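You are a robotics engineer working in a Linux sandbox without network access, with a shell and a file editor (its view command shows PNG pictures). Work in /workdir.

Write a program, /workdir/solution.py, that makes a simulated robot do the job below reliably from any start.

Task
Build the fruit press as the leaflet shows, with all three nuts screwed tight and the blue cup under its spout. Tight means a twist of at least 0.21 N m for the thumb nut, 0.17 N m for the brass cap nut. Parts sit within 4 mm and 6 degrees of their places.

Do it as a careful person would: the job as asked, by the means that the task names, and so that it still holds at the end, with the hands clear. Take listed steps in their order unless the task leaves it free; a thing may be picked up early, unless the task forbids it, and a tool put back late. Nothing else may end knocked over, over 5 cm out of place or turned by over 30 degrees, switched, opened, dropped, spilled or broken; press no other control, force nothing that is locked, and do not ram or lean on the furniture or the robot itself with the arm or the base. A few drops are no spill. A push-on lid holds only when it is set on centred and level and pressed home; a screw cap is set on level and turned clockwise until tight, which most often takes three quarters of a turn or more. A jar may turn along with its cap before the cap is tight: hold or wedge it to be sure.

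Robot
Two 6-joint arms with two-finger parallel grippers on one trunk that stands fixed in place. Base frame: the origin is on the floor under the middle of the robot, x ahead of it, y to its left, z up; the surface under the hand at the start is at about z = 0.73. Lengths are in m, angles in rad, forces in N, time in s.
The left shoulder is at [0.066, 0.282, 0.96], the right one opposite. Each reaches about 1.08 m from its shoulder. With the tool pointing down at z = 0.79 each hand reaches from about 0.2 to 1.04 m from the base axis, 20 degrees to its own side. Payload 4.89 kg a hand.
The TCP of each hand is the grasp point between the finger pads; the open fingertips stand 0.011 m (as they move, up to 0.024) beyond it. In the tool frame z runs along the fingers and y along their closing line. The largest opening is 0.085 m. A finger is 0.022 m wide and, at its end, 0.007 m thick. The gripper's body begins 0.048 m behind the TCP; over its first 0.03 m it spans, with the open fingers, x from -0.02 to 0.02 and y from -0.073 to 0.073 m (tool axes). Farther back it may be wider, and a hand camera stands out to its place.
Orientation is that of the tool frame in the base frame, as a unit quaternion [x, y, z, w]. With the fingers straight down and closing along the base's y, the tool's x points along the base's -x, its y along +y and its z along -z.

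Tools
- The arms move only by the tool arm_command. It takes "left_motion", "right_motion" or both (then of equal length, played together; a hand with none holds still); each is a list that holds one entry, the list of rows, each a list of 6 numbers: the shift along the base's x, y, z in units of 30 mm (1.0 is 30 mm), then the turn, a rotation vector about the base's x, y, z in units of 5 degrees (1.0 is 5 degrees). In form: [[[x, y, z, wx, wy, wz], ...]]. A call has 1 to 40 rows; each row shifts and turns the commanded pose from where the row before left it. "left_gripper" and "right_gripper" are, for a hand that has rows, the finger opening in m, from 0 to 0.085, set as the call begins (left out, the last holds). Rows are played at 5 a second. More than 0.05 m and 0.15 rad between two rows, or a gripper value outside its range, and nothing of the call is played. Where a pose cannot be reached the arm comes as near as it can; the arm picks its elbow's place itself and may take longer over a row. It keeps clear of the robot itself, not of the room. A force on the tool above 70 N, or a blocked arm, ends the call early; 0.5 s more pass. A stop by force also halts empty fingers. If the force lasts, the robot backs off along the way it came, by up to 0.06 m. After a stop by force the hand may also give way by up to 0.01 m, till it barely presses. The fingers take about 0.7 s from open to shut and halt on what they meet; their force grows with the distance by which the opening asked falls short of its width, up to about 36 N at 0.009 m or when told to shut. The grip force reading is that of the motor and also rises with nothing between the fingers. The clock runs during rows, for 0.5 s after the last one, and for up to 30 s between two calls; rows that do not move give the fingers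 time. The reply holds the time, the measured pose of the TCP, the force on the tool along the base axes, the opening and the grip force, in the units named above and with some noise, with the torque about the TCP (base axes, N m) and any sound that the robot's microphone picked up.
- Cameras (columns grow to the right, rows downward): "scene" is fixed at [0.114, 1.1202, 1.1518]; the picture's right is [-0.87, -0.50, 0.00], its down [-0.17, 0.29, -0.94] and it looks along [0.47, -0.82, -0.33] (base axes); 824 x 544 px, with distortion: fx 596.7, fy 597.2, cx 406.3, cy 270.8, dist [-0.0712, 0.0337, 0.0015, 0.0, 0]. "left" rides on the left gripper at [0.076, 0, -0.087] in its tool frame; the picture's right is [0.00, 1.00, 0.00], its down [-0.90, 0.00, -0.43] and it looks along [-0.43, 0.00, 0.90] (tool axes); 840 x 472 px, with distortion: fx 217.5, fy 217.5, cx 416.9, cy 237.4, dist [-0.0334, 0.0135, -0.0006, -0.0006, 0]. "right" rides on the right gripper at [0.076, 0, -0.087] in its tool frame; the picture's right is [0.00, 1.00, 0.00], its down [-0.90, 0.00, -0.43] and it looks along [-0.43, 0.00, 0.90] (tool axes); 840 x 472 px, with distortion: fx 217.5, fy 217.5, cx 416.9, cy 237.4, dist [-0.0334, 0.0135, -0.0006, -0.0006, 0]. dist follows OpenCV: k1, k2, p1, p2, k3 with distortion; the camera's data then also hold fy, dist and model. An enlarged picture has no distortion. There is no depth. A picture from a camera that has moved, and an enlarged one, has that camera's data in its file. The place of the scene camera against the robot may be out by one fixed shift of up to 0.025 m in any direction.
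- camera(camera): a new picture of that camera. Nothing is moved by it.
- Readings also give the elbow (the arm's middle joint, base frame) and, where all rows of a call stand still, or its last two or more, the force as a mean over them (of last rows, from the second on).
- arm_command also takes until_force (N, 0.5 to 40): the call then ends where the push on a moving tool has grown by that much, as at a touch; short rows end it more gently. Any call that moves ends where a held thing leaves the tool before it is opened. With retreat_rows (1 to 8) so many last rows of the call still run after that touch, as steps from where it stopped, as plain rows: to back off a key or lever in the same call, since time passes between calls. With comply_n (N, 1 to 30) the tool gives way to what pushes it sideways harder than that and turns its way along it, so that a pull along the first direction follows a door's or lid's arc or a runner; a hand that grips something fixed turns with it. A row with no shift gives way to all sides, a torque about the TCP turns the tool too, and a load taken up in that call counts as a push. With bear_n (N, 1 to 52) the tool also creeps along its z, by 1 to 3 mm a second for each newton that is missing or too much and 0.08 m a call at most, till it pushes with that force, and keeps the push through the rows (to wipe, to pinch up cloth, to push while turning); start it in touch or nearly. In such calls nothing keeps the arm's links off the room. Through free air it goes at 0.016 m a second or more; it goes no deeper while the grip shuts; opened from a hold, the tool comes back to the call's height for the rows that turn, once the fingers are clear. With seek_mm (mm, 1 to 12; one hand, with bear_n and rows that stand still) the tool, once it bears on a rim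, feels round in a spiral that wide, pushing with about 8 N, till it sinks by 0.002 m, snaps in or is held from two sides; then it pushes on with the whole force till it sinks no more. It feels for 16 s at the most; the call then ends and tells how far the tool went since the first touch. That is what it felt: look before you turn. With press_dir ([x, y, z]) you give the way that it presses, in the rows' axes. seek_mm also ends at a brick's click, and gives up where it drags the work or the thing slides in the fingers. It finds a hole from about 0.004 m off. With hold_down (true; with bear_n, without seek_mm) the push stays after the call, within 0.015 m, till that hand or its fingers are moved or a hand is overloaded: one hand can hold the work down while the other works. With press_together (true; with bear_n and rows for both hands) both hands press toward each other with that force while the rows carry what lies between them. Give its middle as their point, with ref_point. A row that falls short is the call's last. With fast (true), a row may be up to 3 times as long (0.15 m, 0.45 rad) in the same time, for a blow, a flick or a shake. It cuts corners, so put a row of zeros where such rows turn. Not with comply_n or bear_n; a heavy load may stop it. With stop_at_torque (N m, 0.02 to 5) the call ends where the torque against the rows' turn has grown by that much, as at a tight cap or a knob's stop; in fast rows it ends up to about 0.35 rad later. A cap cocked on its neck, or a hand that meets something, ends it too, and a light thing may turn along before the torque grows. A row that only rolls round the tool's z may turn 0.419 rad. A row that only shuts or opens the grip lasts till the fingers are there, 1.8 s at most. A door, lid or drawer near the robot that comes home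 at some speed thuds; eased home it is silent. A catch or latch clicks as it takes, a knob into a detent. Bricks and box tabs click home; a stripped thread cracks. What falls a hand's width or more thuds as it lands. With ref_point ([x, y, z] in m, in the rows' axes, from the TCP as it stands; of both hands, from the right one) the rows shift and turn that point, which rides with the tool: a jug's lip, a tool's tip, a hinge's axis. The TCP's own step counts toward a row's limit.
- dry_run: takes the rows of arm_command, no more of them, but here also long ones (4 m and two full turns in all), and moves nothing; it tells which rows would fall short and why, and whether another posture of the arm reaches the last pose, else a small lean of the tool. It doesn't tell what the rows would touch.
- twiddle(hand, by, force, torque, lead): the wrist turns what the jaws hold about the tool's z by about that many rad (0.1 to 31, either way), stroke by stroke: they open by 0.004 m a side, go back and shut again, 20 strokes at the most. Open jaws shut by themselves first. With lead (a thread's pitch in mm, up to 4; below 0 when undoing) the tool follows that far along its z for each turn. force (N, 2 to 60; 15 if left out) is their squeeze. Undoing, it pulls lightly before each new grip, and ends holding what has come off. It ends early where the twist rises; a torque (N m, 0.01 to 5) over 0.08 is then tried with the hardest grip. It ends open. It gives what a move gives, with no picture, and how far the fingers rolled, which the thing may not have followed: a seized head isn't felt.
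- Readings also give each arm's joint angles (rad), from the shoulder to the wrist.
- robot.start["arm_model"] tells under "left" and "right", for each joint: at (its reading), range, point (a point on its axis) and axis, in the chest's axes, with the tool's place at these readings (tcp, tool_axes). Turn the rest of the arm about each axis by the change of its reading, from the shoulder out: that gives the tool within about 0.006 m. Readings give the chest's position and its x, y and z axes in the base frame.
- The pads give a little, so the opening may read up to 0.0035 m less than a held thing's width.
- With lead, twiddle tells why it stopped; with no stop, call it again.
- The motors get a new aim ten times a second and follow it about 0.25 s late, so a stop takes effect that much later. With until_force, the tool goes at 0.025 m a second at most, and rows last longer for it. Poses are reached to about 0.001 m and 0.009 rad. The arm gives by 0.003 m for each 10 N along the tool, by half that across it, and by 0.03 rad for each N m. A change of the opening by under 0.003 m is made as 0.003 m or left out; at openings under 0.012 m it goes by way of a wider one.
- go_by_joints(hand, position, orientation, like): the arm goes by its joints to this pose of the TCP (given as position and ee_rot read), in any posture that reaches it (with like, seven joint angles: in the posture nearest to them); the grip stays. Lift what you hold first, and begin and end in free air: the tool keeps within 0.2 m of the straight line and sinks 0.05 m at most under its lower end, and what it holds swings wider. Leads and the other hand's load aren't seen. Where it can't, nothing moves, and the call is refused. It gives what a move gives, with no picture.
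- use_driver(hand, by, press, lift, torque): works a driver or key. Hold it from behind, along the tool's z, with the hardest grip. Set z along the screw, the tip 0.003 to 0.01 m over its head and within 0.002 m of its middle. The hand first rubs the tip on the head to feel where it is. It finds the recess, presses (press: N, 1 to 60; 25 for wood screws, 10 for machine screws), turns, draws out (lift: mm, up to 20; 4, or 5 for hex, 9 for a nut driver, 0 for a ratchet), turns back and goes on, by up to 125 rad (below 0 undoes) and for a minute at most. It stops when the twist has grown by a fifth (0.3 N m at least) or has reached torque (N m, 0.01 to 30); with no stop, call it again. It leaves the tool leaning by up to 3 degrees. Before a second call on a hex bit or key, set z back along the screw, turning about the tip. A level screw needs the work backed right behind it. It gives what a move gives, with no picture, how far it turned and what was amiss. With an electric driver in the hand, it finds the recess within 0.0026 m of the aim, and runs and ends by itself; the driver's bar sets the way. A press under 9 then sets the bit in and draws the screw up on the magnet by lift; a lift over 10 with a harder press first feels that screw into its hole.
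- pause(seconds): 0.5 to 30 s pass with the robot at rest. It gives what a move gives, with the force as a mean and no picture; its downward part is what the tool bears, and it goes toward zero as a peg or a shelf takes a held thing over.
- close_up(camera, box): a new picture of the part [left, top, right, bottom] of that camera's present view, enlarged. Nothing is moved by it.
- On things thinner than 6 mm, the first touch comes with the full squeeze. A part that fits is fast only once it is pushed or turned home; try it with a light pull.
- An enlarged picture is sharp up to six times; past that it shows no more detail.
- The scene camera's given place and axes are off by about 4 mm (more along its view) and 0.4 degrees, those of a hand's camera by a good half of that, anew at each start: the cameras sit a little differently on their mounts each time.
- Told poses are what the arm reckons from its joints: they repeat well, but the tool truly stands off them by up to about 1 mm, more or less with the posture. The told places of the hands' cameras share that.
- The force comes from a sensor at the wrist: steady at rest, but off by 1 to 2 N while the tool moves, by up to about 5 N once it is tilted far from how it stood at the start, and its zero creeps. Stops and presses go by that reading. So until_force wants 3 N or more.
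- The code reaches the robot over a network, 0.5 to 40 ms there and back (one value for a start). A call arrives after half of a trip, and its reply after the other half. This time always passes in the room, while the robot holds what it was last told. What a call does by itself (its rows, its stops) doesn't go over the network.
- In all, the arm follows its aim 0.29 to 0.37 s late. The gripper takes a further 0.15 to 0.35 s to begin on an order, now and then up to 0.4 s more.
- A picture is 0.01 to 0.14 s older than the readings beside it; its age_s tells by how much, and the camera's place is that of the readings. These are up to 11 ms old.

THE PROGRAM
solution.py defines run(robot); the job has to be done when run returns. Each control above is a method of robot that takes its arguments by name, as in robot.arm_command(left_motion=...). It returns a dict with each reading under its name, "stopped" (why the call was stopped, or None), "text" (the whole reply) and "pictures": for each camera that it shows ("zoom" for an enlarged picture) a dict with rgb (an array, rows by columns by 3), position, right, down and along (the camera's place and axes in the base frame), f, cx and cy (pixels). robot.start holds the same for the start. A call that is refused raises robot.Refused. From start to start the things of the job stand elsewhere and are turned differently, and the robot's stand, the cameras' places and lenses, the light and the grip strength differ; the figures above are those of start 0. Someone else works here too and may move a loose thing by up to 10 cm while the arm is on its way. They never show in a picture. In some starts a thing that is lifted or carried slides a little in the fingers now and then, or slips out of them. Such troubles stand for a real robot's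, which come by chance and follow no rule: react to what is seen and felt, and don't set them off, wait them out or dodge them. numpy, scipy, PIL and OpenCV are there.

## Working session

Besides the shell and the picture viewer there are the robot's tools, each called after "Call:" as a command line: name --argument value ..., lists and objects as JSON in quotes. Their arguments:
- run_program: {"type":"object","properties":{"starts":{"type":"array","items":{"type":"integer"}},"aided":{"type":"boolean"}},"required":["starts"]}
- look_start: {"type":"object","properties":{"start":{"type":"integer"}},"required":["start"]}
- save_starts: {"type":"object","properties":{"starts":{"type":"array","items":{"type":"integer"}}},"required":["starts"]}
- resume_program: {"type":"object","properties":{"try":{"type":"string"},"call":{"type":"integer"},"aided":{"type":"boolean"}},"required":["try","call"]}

Start 0 reads:
time: 0.0
left_position: [0.6034, 0.3111, 1.1278]
left_ee_rot: [0.0, 1.0, 0.0, 0.0]
left_wrist_force: [0.0, 0.0, 0.0]
left_wrist_torque: [0.0, 0.0, 0.0]
left_width: 0.0853
left_gripper_force: 0.1
left_joint angles: [-0.047, 0.108, 0.0, 1.494, 1.602, 1.571, -0.047]
left_elbow: [0.106, 0.415, 1.3831]
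right_position: [0.5635, -0.2429, 1.0808]
right_ee_rot: [0.0, 1.0, 0.0, 0.0]
right_wrist_force: [0.0, 0.0, 0.0]
right_wrist_torque: [0.0, 0.0, 0.0]
right_width: 0.0853
right_gripper_force: 0.0
right_joint angles: [0.084, 0.07, 0.0, 1.658, 1.728, 1.571, 0.084]
right_elbow: [0.0889, -0.4111, 1.384]
chest position: [0.0, 0.0002, 0.9599]
chest axes: [[1.0, 0.0, 0.0], [0.0, 1.0, 0.0], [0.0, 0.0, 1.0]]
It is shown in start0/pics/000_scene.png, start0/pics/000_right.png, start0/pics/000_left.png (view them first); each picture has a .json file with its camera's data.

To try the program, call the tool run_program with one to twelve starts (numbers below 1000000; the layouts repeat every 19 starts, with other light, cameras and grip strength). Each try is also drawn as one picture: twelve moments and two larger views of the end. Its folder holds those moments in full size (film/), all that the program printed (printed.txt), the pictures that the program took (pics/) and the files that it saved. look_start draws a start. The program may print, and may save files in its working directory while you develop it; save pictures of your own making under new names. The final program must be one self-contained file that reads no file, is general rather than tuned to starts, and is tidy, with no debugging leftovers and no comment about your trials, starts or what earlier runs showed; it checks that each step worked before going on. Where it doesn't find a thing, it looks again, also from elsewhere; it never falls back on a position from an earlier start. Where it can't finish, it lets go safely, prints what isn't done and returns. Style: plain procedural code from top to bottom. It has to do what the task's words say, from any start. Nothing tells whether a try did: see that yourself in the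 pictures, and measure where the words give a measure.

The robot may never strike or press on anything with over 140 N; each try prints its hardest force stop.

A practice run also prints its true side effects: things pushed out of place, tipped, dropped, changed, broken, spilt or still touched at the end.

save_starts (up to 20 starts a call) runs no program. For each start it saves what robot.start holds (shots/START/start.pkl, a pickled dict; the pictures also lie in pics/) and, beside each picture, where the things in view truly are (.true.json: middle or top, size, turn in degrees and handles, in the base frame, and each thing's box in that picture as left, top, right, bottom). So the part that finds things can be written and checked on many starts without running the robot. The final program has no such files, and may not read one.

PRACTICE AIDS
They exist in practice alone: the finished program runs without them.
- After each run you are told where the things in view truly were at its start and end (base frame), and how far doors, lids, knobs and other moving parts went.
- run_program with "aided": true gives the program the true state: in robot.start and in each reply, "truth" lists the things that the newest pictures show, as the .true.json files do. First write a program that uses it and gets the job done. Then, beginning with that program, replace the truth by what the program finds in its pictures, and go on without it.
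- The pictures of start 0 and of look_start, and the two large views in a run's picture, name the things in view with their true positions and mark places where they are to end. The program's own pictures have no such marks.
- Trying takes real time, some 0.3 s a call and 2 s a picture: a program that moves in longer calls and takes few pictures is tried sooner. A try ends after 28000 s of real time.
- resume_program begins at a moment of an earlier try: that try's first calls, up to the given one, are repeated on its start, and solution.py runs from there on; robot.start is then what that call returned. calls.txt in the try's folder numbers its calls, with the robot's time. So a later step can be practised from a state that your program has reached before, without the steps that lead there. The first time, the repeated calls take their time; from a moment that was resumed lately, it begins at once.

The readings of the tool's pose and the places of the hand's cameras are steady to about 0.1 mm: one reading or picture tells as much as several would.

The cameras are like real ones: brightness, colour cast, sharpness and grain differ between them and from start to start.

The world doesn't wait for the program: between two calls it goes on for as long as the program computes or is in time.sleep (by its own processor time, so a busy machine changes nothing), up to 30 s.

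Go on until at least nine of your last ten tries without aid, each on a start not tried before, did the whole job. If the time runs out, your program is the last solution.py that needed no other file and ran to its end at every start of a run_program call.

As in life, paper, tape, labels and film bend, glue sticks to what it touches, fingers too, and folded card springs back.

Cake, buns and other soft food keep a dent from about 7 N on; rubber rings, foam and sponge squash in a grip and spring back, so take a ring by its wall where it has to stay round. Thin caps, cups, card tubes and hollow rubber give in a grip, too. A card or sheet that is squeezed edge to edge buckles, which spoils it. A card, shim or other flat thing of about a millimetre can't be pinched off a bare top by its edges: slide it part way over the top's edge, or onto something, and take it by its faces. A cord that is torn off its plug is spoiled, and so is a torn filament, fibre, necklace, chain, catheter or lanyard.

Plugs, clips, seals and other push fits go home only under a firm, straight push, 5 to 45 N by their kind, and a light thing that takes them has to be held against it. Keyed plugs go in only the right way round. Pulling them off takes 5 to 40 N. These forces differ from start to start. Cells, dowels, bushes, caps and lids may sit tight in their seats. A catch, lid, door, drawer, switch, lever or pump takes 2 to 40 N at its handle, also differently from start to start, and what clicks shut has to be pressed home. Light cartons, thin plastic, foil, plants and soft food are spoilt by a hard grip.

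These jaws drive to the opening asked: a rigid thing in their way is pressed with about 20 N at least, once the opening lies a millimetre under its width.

```bash
cd /workdir; ls -laR . | head -60; cat start0/pics/*.json | head -150; nproc; python3 -V
```

```text
.:
total 16
drwxr-xr-x  4 agent agent 4096 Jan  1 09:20 .
drwxr-xr-x 22 root  root  4096 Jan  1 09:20 ..
drwxr-xr-x  2 agent agent 4096 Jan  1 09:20 pics
drwxr-xr-x  3 agent agent 4096 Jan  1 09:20 start0

./pics:
total 8
drwxr-xr-x 2 agent agent 4096 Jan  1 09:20 .
drwxr-xr-x 4 agent agent 4096 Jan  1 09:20 ..

./start0:
total 12
drwxr-xr-x 3 agent agent 4096 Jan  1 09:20 .
drwxr-xr-x 4 agent agent 4096 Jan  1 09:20 ..
drwxr-xr-x 2 agent agent 4096 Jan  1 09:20 pics

./start0/pics:
total 1700
drwxr-xr-x 2 agent agent   4096 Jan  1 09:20 .
drwxr-xr-x 3 agent agent   4096 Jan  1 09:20 ..
-rw-r--r-- 1 agent agent    272 Jan  1  1970 000_left.json
-rw-r--r-- 1 agent agent 515839 Jan  1  1970 000_left.png
-rw-r--r-- 1 agent agent    276 Jan  1  1970 000_right.json
-rw-r--r-- 1 agent agent 518318 Jan  1  1970 000_right.png
-rw-r--r-- 1 agent agent    273 Jan  1  1970 000_scene.json
-rw-r--r-- 1 agent agent 680005 Jan  1  1970 000_scene.png
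{"position": [0.5281, 0.311, 1.2151], "right": [-0.0007, 1.0, -0.0], "down": [0.9025, 0.0006, 0.4306], "along": [0.4306, 0.0003, -0.9025], "f": 217.5, "cx": 416.9, "cy": 237.4, "fy": 217.5, "dist": [-0.0334, 0.0135, -0.0006, -0.0006, 0], "model": "radial", "age_s": 0.034}{"position": [0.4888, -0.2423, 1.1664], "right": [-0.0005, 1.0, 0.0003], "down": [0.9021, 0.0004, 0.4314], "along": [0.4314, 0.0004, -0.9021], "f": 217.5, "cx": 416.9, "cy": 237.4, "fy": 217.5, "dist": [-0.0334, 0.0135, -0.0006, -0.0006, 0], "model": "radial", "age_s": 0.044}{"position": [0.114, 1.1202, 1.1518], "right": [-0.8656, -0.5008, 0.0], "down": [-0.1657, 0.2864, -0.9437], "along": [0.4726, -0.8168, -0.3309], "f": 596.7, "cx": 406.3, "cy": 270.8, "fy": 597.2, "dist": [-0.0712, 0.0337, 0.0015, 0.0, 0], "model": "radial", "age_s": 0.119}2
Python 3.13.15
```

View /workdir/start0/pics/000_scene.png

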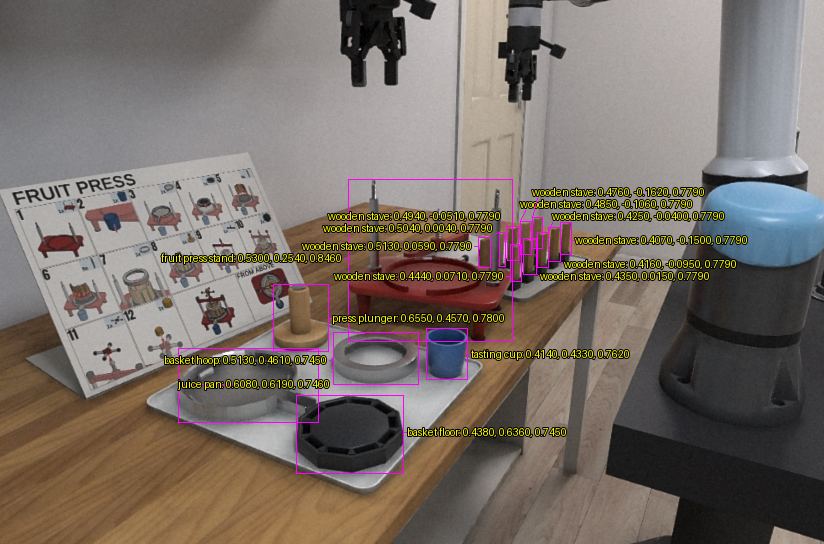

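View /workdir/start0/pics/000_right.png

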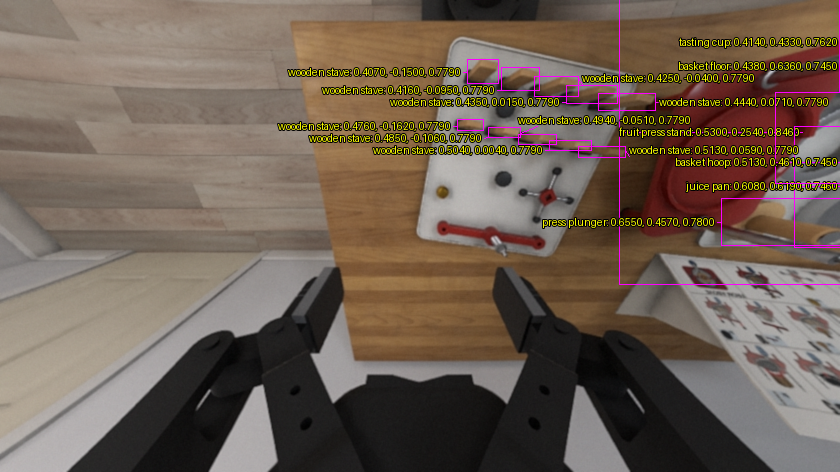

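View /workdir/start0/pics/000_left.png

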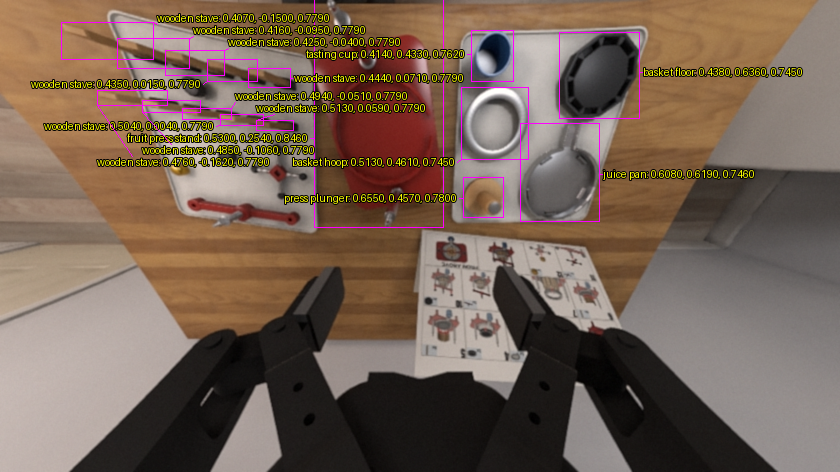

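Call:
save_starts --starts '[0,1,2,3,4,5,6,7,8,9,10,11,12,13,14,15,16,17,18]'

```text
shots/0: start.pkl, pics/000_scene.true.json, pics/000_right.true.json, pics/000_left.true.json
shots/1: start.pkl, pics/000_scene.true.json, pics/000_right.true.json, pics/000_left.true.json
shots/2: start.pkl, pics/000_scene.true.json, pics/000_right.true.json, pics/000_left.true.json
shots/3: start.pkl, pics/000_scene.true.json, pics/000_right.true.json, pics/000_left.true.json
shots/4: start.pkl, pics/000_scene.true.json, pics/000_right.true.json, pics/000_left.true.json
shots/5: start.pkl, pics/000_scene.true.json, pics/000_right.true.json, pics/000_left.true.json
shots/6: start.pkl, pics/000_scene.true.json, pics/000_right.true.json, pics/000_left.true.json
shots/7: start.pkl, pics/000_scene.true.json, pics/000_right.true.json, pics/000_left.true.json
shots/8: start.pkl, pics/000_scene.true.json, pics/000_right.true.json, pics/000_left.true.json
shots/9: start.pkl, pics/000_scene.true.json, pics/000_right.true.json, pics/000_left.true.json
shots/10: start.pkl, pics/000_scene.true.json, pics/000_right.true.json, pics/000_left.true.json
shots/11: start.pkl, pics/000_scene.true.json, pics/000_right.true.json, pics/000_left.true.json
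shots/12: start.pkl, pics/000_scene.true.json, pics/000_right.true.json, pics/000_left.true.json
shots/13: start.pkl, pics/000_scene.true.json, pics/000_right.true.json, pics/000_left.true.json
shots/14: start.pkl, pics/000_scene.true.json, pics/000_right.true.json, pics/000_left.true.json
shots/15: start.pkl, pics/000_scene.true.json, pics/000_right.true.json, pics/000_left.true.json
shots/16: start.pkl, pics/000_scene.true.json, pics/000_right.true.json, pics/000_left.true.json
shots/17: start.pkl, pics/000_scene.true.json, pics/000_right.true.json, pics/000_left.true.json
shots/18: start.pkl, pics/000_scene.true.json, pics/000_right.true.json, pics/000_left.true.json
```

```bash
cd /workdir; cat > solution.py <<'E'
def run(robot):
    print(robot.start.keys())
    print(robot.start['text'])
    print(robot.start['arm_model'])
    print(robot.start.get('truth'))
    r=robot.close_up(camera='scene',box=[0,140,300,410])
    print(r['text'])
    r=robot.close_up(camera='scene',box=[0,150,150,300])
    r=robot.close_up(camera='scene',box=[130,140,290,290])
    r=robot.close_up(camera='scene',box=[30,260,180,410])
    r=robot.close_up(camera='scene',box=[150,220,300,370])
    r=robot.close_up(camera='scene',box=[330,160,600,360])
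    r=robot.close_up(camera='scene',box=[150,270,490,490])
    r=robot.close_up(camera='right',box=[400,20,660,270])
E
```

```text
(no output)
```

Call:
run_program --starts '[0]' --aided true

```text
start 0: the program ran to its end; ended at 0 s after 8 calls; force stops 0; side effects: none; picture: runs/002_start0/film.png
truly, at the start (base frame, m): fruit press stand middle [0.53, 0.254, 0.846], turned -170.0 degrees; tasting cup middle [0.414, 0.433, 0.762], turned -89.0 degrees; juice pan middle [0.608, 0.619, 0.746], turned -89.0 degrees; basket floor middle [0.438, 0.636, 0.745], turned -89.0 degrees; wooden stave middle [0.444, 0.071, 0.779], turned -99.0 degrees; wooden stave middle [0.435, 0.015, 0.779], turned -99.0 degrees; wooden stave middle [0.425, -0.04, 0.779], turned -99.0 degrees; wooden stave middle [0.416, -0.095, 0.779], turned -99.0 degrees; wooden stave middle [0.407, -0.15, 0.779], turned -99.0 degrees; wooden stave middle [0.513, 0.059, 0.779], turned -99.0 degrees; wooden stave middle [0.504, 0.004, 0.779], turned -99.0 degrees; wooden stave middle [0.494, -0.051, 0.779], turned -99.0 degrees; wooden stave middle [0.485, -0.106, 0.779], turned -99.0 degrees; wooden stave middle [0.476, -0.162, 0.779], turned -99.0 degrees; basket hoop middle [0.513, 0.461, 0.745], turned -89.0 degrees; press plunger middle [0.655, 0.457, 0.78], turned -89.0 degrees
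truly, at the end (base frame, m): fruit press stand middle [0.53, 0.254, 0.846], turned -170.0 degrees; tasting cup middle [0.414, 0.433, 0.762], turned -89.0 degrees; juice pan middle [0.608, 0.619, 0.746], turned -89.0 degrees; basket floor middle [0.438, 0.636, 0.745], turned -89.0 degrees; wooden stave middle [0.444, 0.071, 0.779], turned -99.0 degrees; wooden stave middle [0.435, 0.015, 0.779], turned -99.0 degrees; wooden stave middle [0.425, -0.04, 0.779], turned -99.0 degrees; wooden stave middle [0.416, -0.095, 0.779], turned -99.0 degrees; wooden stave middle [0.407, -0.15, 0.779], turned -99.0 degrees; wooden stave middle [0.513, 0.059, 0.779], turned -99.0 degrees; wooden stave middle [0.504, 0.004, 0.779], turned -99.0 degrees; wooden stave middle [0.494, -0.051, 0.779], turned -99.0 degrees; wooden stave middle [0.485, -0.106, 0.779], turned -99.0 degrees; wooden stave middle [0.476, -0.162, 0.779], turned -99.0 degrees; basket hoop middle [0.513, 0.461, 0.745], turned -89.0 degrees; press plunger middle [0.655, 0.457, 0.78], turned -89.0 degrees
False, False], 'tcp': [0.5635, -0.2429, 0.1207], 'tool_axes': [[-1.0, -0.0001, -0.0001], [-0.0001, 1.0, 0.0], [0.0001, 0.0, -1.0]]}}
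[{'name': 'fruit press stand', 'centre': [0.53, 0.254, 0.846], 'size': [0.256, 0.18, 0.232], 'yaw': -170.0, 'tilt': 0, 'foot_top_z': [0.73, 0.962]}, {'name': 'tasting cup', 'centre': [0.414, 0.433, 0.762], 'size': [0.058, 0.058, 0.054], 'yaw': -89.0, 'tilt': 0, 'foot_top_z': [0.735, 0.789]}, {'name': 'juice pan', 'centre': [0.608, 0.619, 0.746], 'size': [0.156, 0.198, 0.022], 'yaw': -89.0, 'tilt': 0, 'foot_top_z': [0.735, 0.757]}, {'name': 'basket floor', 'centre': [0.438, 0.636, 0.745], 'size': [0.126, 0.12, 0.021], 'yaw': -89.0, 'tilt': 0, 'foot_top_z': [0.735, 0.756]}, {'name': 'wooden stave', 'centre': [0.444, 0.071, 0.779], 'size': [0.024, 0.009, 0.088], 'yaw': -99.0, 'tilt': 0, 'foot_top_z': [0.735, 0.823]}, {'name': 'wooden stave', 'centre': [0.435, 0.015, 0.779], 'size': [0.024, 0.009, 0.088], 'yaw': -99.0, 'tilt': 0, 'foot_top_z': [0.735, 0.823]}, {'name': 'wooden stave', 'centre': [0.425, -0.04, 0.779], 'size': [0.024, 0.009, 0.088], 'yaw': -99.0, 'tilt': 0, 'foot_top_z': [0.735, 0.823]}, {'name': 'wooden stave', 'centre': [0.416, -0.095, 0.779], 'size': [0.024, 0.009, 0.088], 'yaw': -99.0, 'tilt': 0, 'foot_top_z': [0.735, 0.823]}, {'name': 'wooden stave', 'centre': [0.407, -0.15, 0.779], 'size': [0.024, 0.009, 0.088], 'yaw': -99.0, 'tilt': 0, 'foot_top_z': [0.735, 0.823]}, {'name': 'wooden stave', 'centre': [0.513, 0.059, 0.779], 'size': [0.024, 0.009, 0.088], 'yaw': -99.0, 'tilt': 0, 'foot_top_z': [0.735, 0.823]}, {'name': 'wooden stave', 'centre': [0.504, 0.004, 0.779], 'size': [0.024, 0.009, 0.088], 'yaw': -99.0, 'tilt': 0, 'foot_top_z': [0.735, 0.823]}, {'name': 'wooden stave', 'centre': [0.494, -0.051, 0.779], 'size': [0.024, 0.009, 0.088], 'yaw': -99.0, 'tilt': 0, 'foot_top_z': [0.735, 0.823]}, {'name': 'wooden stave', 'centre': [0.485, -0.106, 0.779], 'size':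 [0.024, 0.009, 0.088], 'yaw': -99.0, 'tilt': 0, 'foot_top_z': [0.735, 0.823]}, {'name': 'wooden stave', 'centre': [0.476, -0.162, 0.779], 'size': [0.024, 0.009, 0.088], 'yaw': -99.0, 'tilt': 0, 'foot_top_z': [0.735, 0.823]}, {'name': 'basket hoop', 'centre': [0.513, 0.461, 0.745], 'size': [0.123, 0.123, 0.02], 'yaw': -89.0, 'tilt': 0, 'foot_top_z': [0.735, 0.755]}, {'name': 'press plunger', 'centre': [0.655, 0.457, 0.78], 'size': [0.085, 0.085, 0.091], 'yaw': -89.0, 'tilt': 0, 'foot_top_z': [0.735, 0.826]}]
1.95 times; it has an f, cx and cy of its own
```

```bash
cd /workdir; ls -R runs/002_start0 | head -60; cut -c1-2500 runs/002_start0/printed.txt | head -60; cat runs/002_start0/calls.txt; python3 -c "
import json
for i in range(19):
    d={}
    for c in ['scene','left','right']:
        t=json.load(open(f'shots/{i}/pics/000_{c}.true.json'))
        if i==0 and c=='scene': print(str(t)[:1000])
"
```

```text
runs/002_start0:
calls.txt
film
film.png
pics
printed.txt
solution.py

runs/002_start0/film:
00_0s.png
01_0s.png
02_0s.png
03_0s.png
04_0s.png
05_0s.png
06_0s.png
07_0s.png
08_0s.png
09_0s.png
10_0s.png
11_0s.png

runs/002_start0/pics:
000_left.json
000_left.png
000_right.json
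000_right.png
000_scene.json
000_scene.png
001_zoom.json
001_zoom.png
002_zoom.json
002_zoom.png
003_zoom.json
003_zoom.png
004_zoom.json
004_zoom.png
005_zoom.json
005_zoom.png
006_zoom.json
006_zoom.png
007_zoom.json
007_zoom.png
008_zoom.json
008_zoom.png
dict_keys(['stopped', 'text', 'time', 'left_position', 'left_ee_rot', 'left_wrist_force', 'left_wrist_torque', 'left_width', 'left_gripper_force', 'left_joint angles', 'left_elbow', 'right_position', 'right_ee_rot', 'right_wrist_force', 'right_wrist_torque', 'right_width', 'right_gripper_force', 'right_joint angles', 'right_elbow', 'chest position', 'chest axes', 'truth', 'pictures', 'arm_model'])
time: 0.0
left_position: [0.6034, 0.3111, 1.1278]
left_ee_rot: [0.0, 1.0, 0.0, 0.0]
left_wrist_force: [0.0, 0.0, 0.0]
left_wrist_torque: [0.0, 0.0, 0.0]
left_width: 0.0853
left_gripper_force: 0.1
left_joint angles: [-0.047, 0.108, 0.0, 1.494, 1.602, 1.571, -0.047]
left_elbow: [0.106, 0.415, 1.3831]
right_position: [0.5635, -0.2429, 1.0808]
right_ee_rot: [0.0, 1.0, 0.0, 0.0]
right_wrist_force: [0.0, 0.0, 0.0]
right_wrist_torque: [0.0, 0.0, 0.0]
right_width: 0.0853
right_gripper_force: 0.0
right_joint angles: [0.084, 0.07, 0.0, 1.658, 1.728, 1.571, 0.084]
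right_elbow: [0.0889, -0.4111, 1.384]
chest position: [0.0, 0.0002, 0.9599]
chest axes: [[1.0, 0.0, 0.0], [0.0, 1.0, 0.0], [0.0, 0.0, 1.0]]
{'left': {'at': [-0.0466, 0.10856, 0.0, 1.49418, 1.60239, 1.57027, -0.04643], 'range': [[-2.96706, 2.96706], [-1.65806, 1.95477], [0.0, 0.0], [0.03491, 2.86234], [-1.15192, 4.76475], [-2.96706, 2.96706], [-3.05433, 3.05433]], 'point': [[0.06, 0.42, 0.0], [0.0664, 0.2821, 0.0], [0.0664, 0.2821, 0.0], [0.1063, 0.4151, 0.4225], [0.4977, 0.4334, 0.41], [0.5036, 0.3065, 0.41], [0.6034, 0.3111, 0.3099]], 'axis': [[0.0, 0.0, -1.0], [-0.0465, 0.9989, 0.0], [0.0, 0.0, 0.0], [-0.0465, 0.9989, 0.0], [0.0465, -0.9989, 0.0], [0.9989, 0.0465, -0.0004], [0.0004, 0.0005, 1.0]], 'slides': [False, False, False, False, False, False, False], 'tcp': [0.6034, 0.311, 0.1679], 'tool_axes': [[-1.0, -0.0002, 0.0004], [-0.0002, 1.0, -0.0005], [-0.0004, -0.0005, -1.0]]}, 'right': {'at': [0.08447, 0.06912, 0.0, 1.65841, 1.7277, 1.5708, 0.08447], 'range': [[-2.96706, 2.96706], [-1.65806, 1.95477], [0.0, 0.0], [0.03491, 2.86234], [-1.15192, 4.76475], [-2.96706, 2.96706], [-3.05433, 3.05433]], 'point': [[0.06, -0.42, 0.0], [0.0484, -0.2825, 0.0], [0.0484, -0.2825, 0.0], [0.0887, -0.4105, 0.424], [0.4745, -0.3779, 0.3628], [0.4638, -0.2513, 0.3628], [0.5634, -0.2429, 0.2628]], 'axis': [[0.0, 0.0, 1.0], [-0.0844, 0.9964, 0.0], [0.0, 0.0, 0.0], [-0.0844, 0.9964, 0.0], [0.0844, -0.9964, 0.0], [-0.9964, -0.0844, -0.0001], [0.0001, 0.0, -1.0]], 'slides': [False, False, False, False, False, False, False], 'tcp': [0.5635, -0.2429, 0.1207], 'tool_axes': [[-1.0, -0.0001, -0.0001], [-0.0001, 1.0, 0.0], [0.0001, 0.0, -1.0]]}}
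[{'name': 'fruit press stand', 'centre': [0.53, 0.254, 0.846], 'size': [0.256, 0.18, 0.232], 'yaw': -170.0, 'tilt': 0, 'foot_top_z': [0.73, 0.962]}, {'name': 'tasting cup', 'centre': [0.414, 0.433, 0.762], 'size': [0.058, 0.058, 0.054], 'yaw': -89.0, 'tilt': 0, 'foot_top_z': [0.735, 0.789]}, {'name': 'juice pan', 'centre': [0.608, 0.619, 0.746], 'size': [0.156, 0.198, 0.022], 'yaw': -89.0, 'tilt': 0, 'foot_top_z': [0.735, 0.757]}, {'name': 'basket floor', 'centre': [0.438, 0.636, 0.745], 'size': [0.126, 0.12, 0.021], 'yaw': -89.0, 'tilt': 0, 'foot_top_z': [0.735, 0.756]}, {'name': 'wooden stave', 'centre': [0.444, 0.071, 0.779], 'size': [0.024, 0.009, 0.088], 'yaw': -99.0, 'tilt': 0, 'foot_top_z': [0.735, 0.823]}, {'name': 'wooden stave', 'centre': [0.435, 0.015, 0.779], 'size': [0.024, 0.009, 0.088], 'yaw': -99.0, 'tilt': 0, 'foot_top_z': [0.735, 0.823]}, {'name': 'wooden stave', 'centre': [0.425, -0.04, 0.779], 'size': [0.024, 0.009, 0.088], 'yaw': -99.0, 'tilt': 0, 'foot_top_z': [0.735, 0.823]}, {'name': 'wooden stave', 'centre': [0.416, -0.095, 0.779], 'size': [0.024, 0.009, 0.088], 'yaw': -99.0, 'tilt': 0, 'foot_top_z': [0.735, 0.823]}, {'name': 'wooden stave', 'centre': [0.407, -0.15, 0.779], 'size': [0.024, 0.009, 0.088], 'yaw': -99.0, 'tilt': 0, 'foot_top_z': [0.735, 0.823]}, {'name': 'wooden stave', 'centre': [0.513, 0.059, 0.779], 'size': [0.024, 0.009, 0.088], 'yaw': -99.0, 'tilt': 0, 'foot_top_z': [0.735, 0.823]}, {'name': 'wooden stave', 'centre': [0.504, 0.004, 0.779], 'size': [0.024, 0.009, 0.088], 'yaw': -99.0, 'tilt': 0, 'foot_top_z': [0.735, 0.823]}, {'name': 'wooden stave', 'centre': [0.494, -0.051, 0.779], 'size': [0.024, 0.009, 0.088], 'yaw': -99.0, 'tilt': 0, 'foot_top_z': [0.735, 0.823]}, {'name': 'wooden stave', 'centre': [0.485, -0.106, 0.779], 'size':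 [0.024, 0.009, 0.088], 'yaw': -99.0, 'tilt': 0, 'foot_top_z': [0.735, 0.823]}, {'name': 'wooden stave', 'centre': [0.476, -0.162, 0.779], 'size': [0.024, 0.009, 0.088], 'yaw': -99.0, 'tilt': 0, 'foot_top_z': [0.735, 0.823]}, {'name': 'basket hoop', 'centre': [0.513, 0.461, 0.745], 'size': [0.123, 0.123, 0.02], 'yaw': -89.0, 'tilt': 0, 'foot_top_z': [0.735, 0.755]}, {'name': 'press plunger', 'centre': [0.655, 0.457, 0.78], 'size': [0.085, 0.085, 0.091], 'yaw': -89.0, 'tilt': 0, 'foot_top_z': [0.735, 0.826]}]
1.95 times; it has an f, cx and cy of its own
1 0.0 s close_up
2 0.1 s close_up
3 0.1 s close_up
4 0.1 s close_up
5 0.2 s close_up
6 0.2 s close_up
7 0.2 s close_up
8 0.3 s close_up
{'time_s': 0.0, 'things': [{'name': 'fruit press stand', 'centre': [0.53, 0.254, 0.846], 'size': [0.256, 0.18, 0.232], 'yaw': -170.0, 'tilt': 0, 'foot_top_z': [0.73, 0.962], 'box': [348, 179, 512, 341]}, {'name': 'tasting cup', 'centre': [0.414, 0.433, 0.762], 'size': [0.058, 0.058, 0.054], 'yaw': -89.0, 'tilt': 0, 'foot_top_z': [0.735, 0.789], 'box': [426, 328, 467, 379]}, {'name': 'juice pan', 'centre': [0.608, 0.619, 0.746], 'size': [0.156, 0.198, 0.022], 'yaw': -89.0, 'tilt': 0, 'foot_top_z': [0.735, 0.757], 'box': [178, 348, 318, 422]}, {'name': 'basket floor', 'centre': [0.438, 0.636, 0.745], 'size': [0.126, 0.12, 0.021], 'yaw': -89.0, 'tilt': 0, 'foot_top_z': [0.735, 0.756], 'box': [296, 395, 403, 473]}, {'name': 'wooden stave', 'centre': [0.444, 0.071, 0.779], 'size': [0.024, 0.009, 0.088], 'yaw': -99.0, 'tilt': 0, 'foot_top_z': [0.735, 0.823], 'box': [510, 244, 521, 281]}, {'name': 'wooden stave', 'centre': [0.435, 0.015, 0.779], 'size': [0.024, 0.009, 0.088], 'yaw': -99.0, 't
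```

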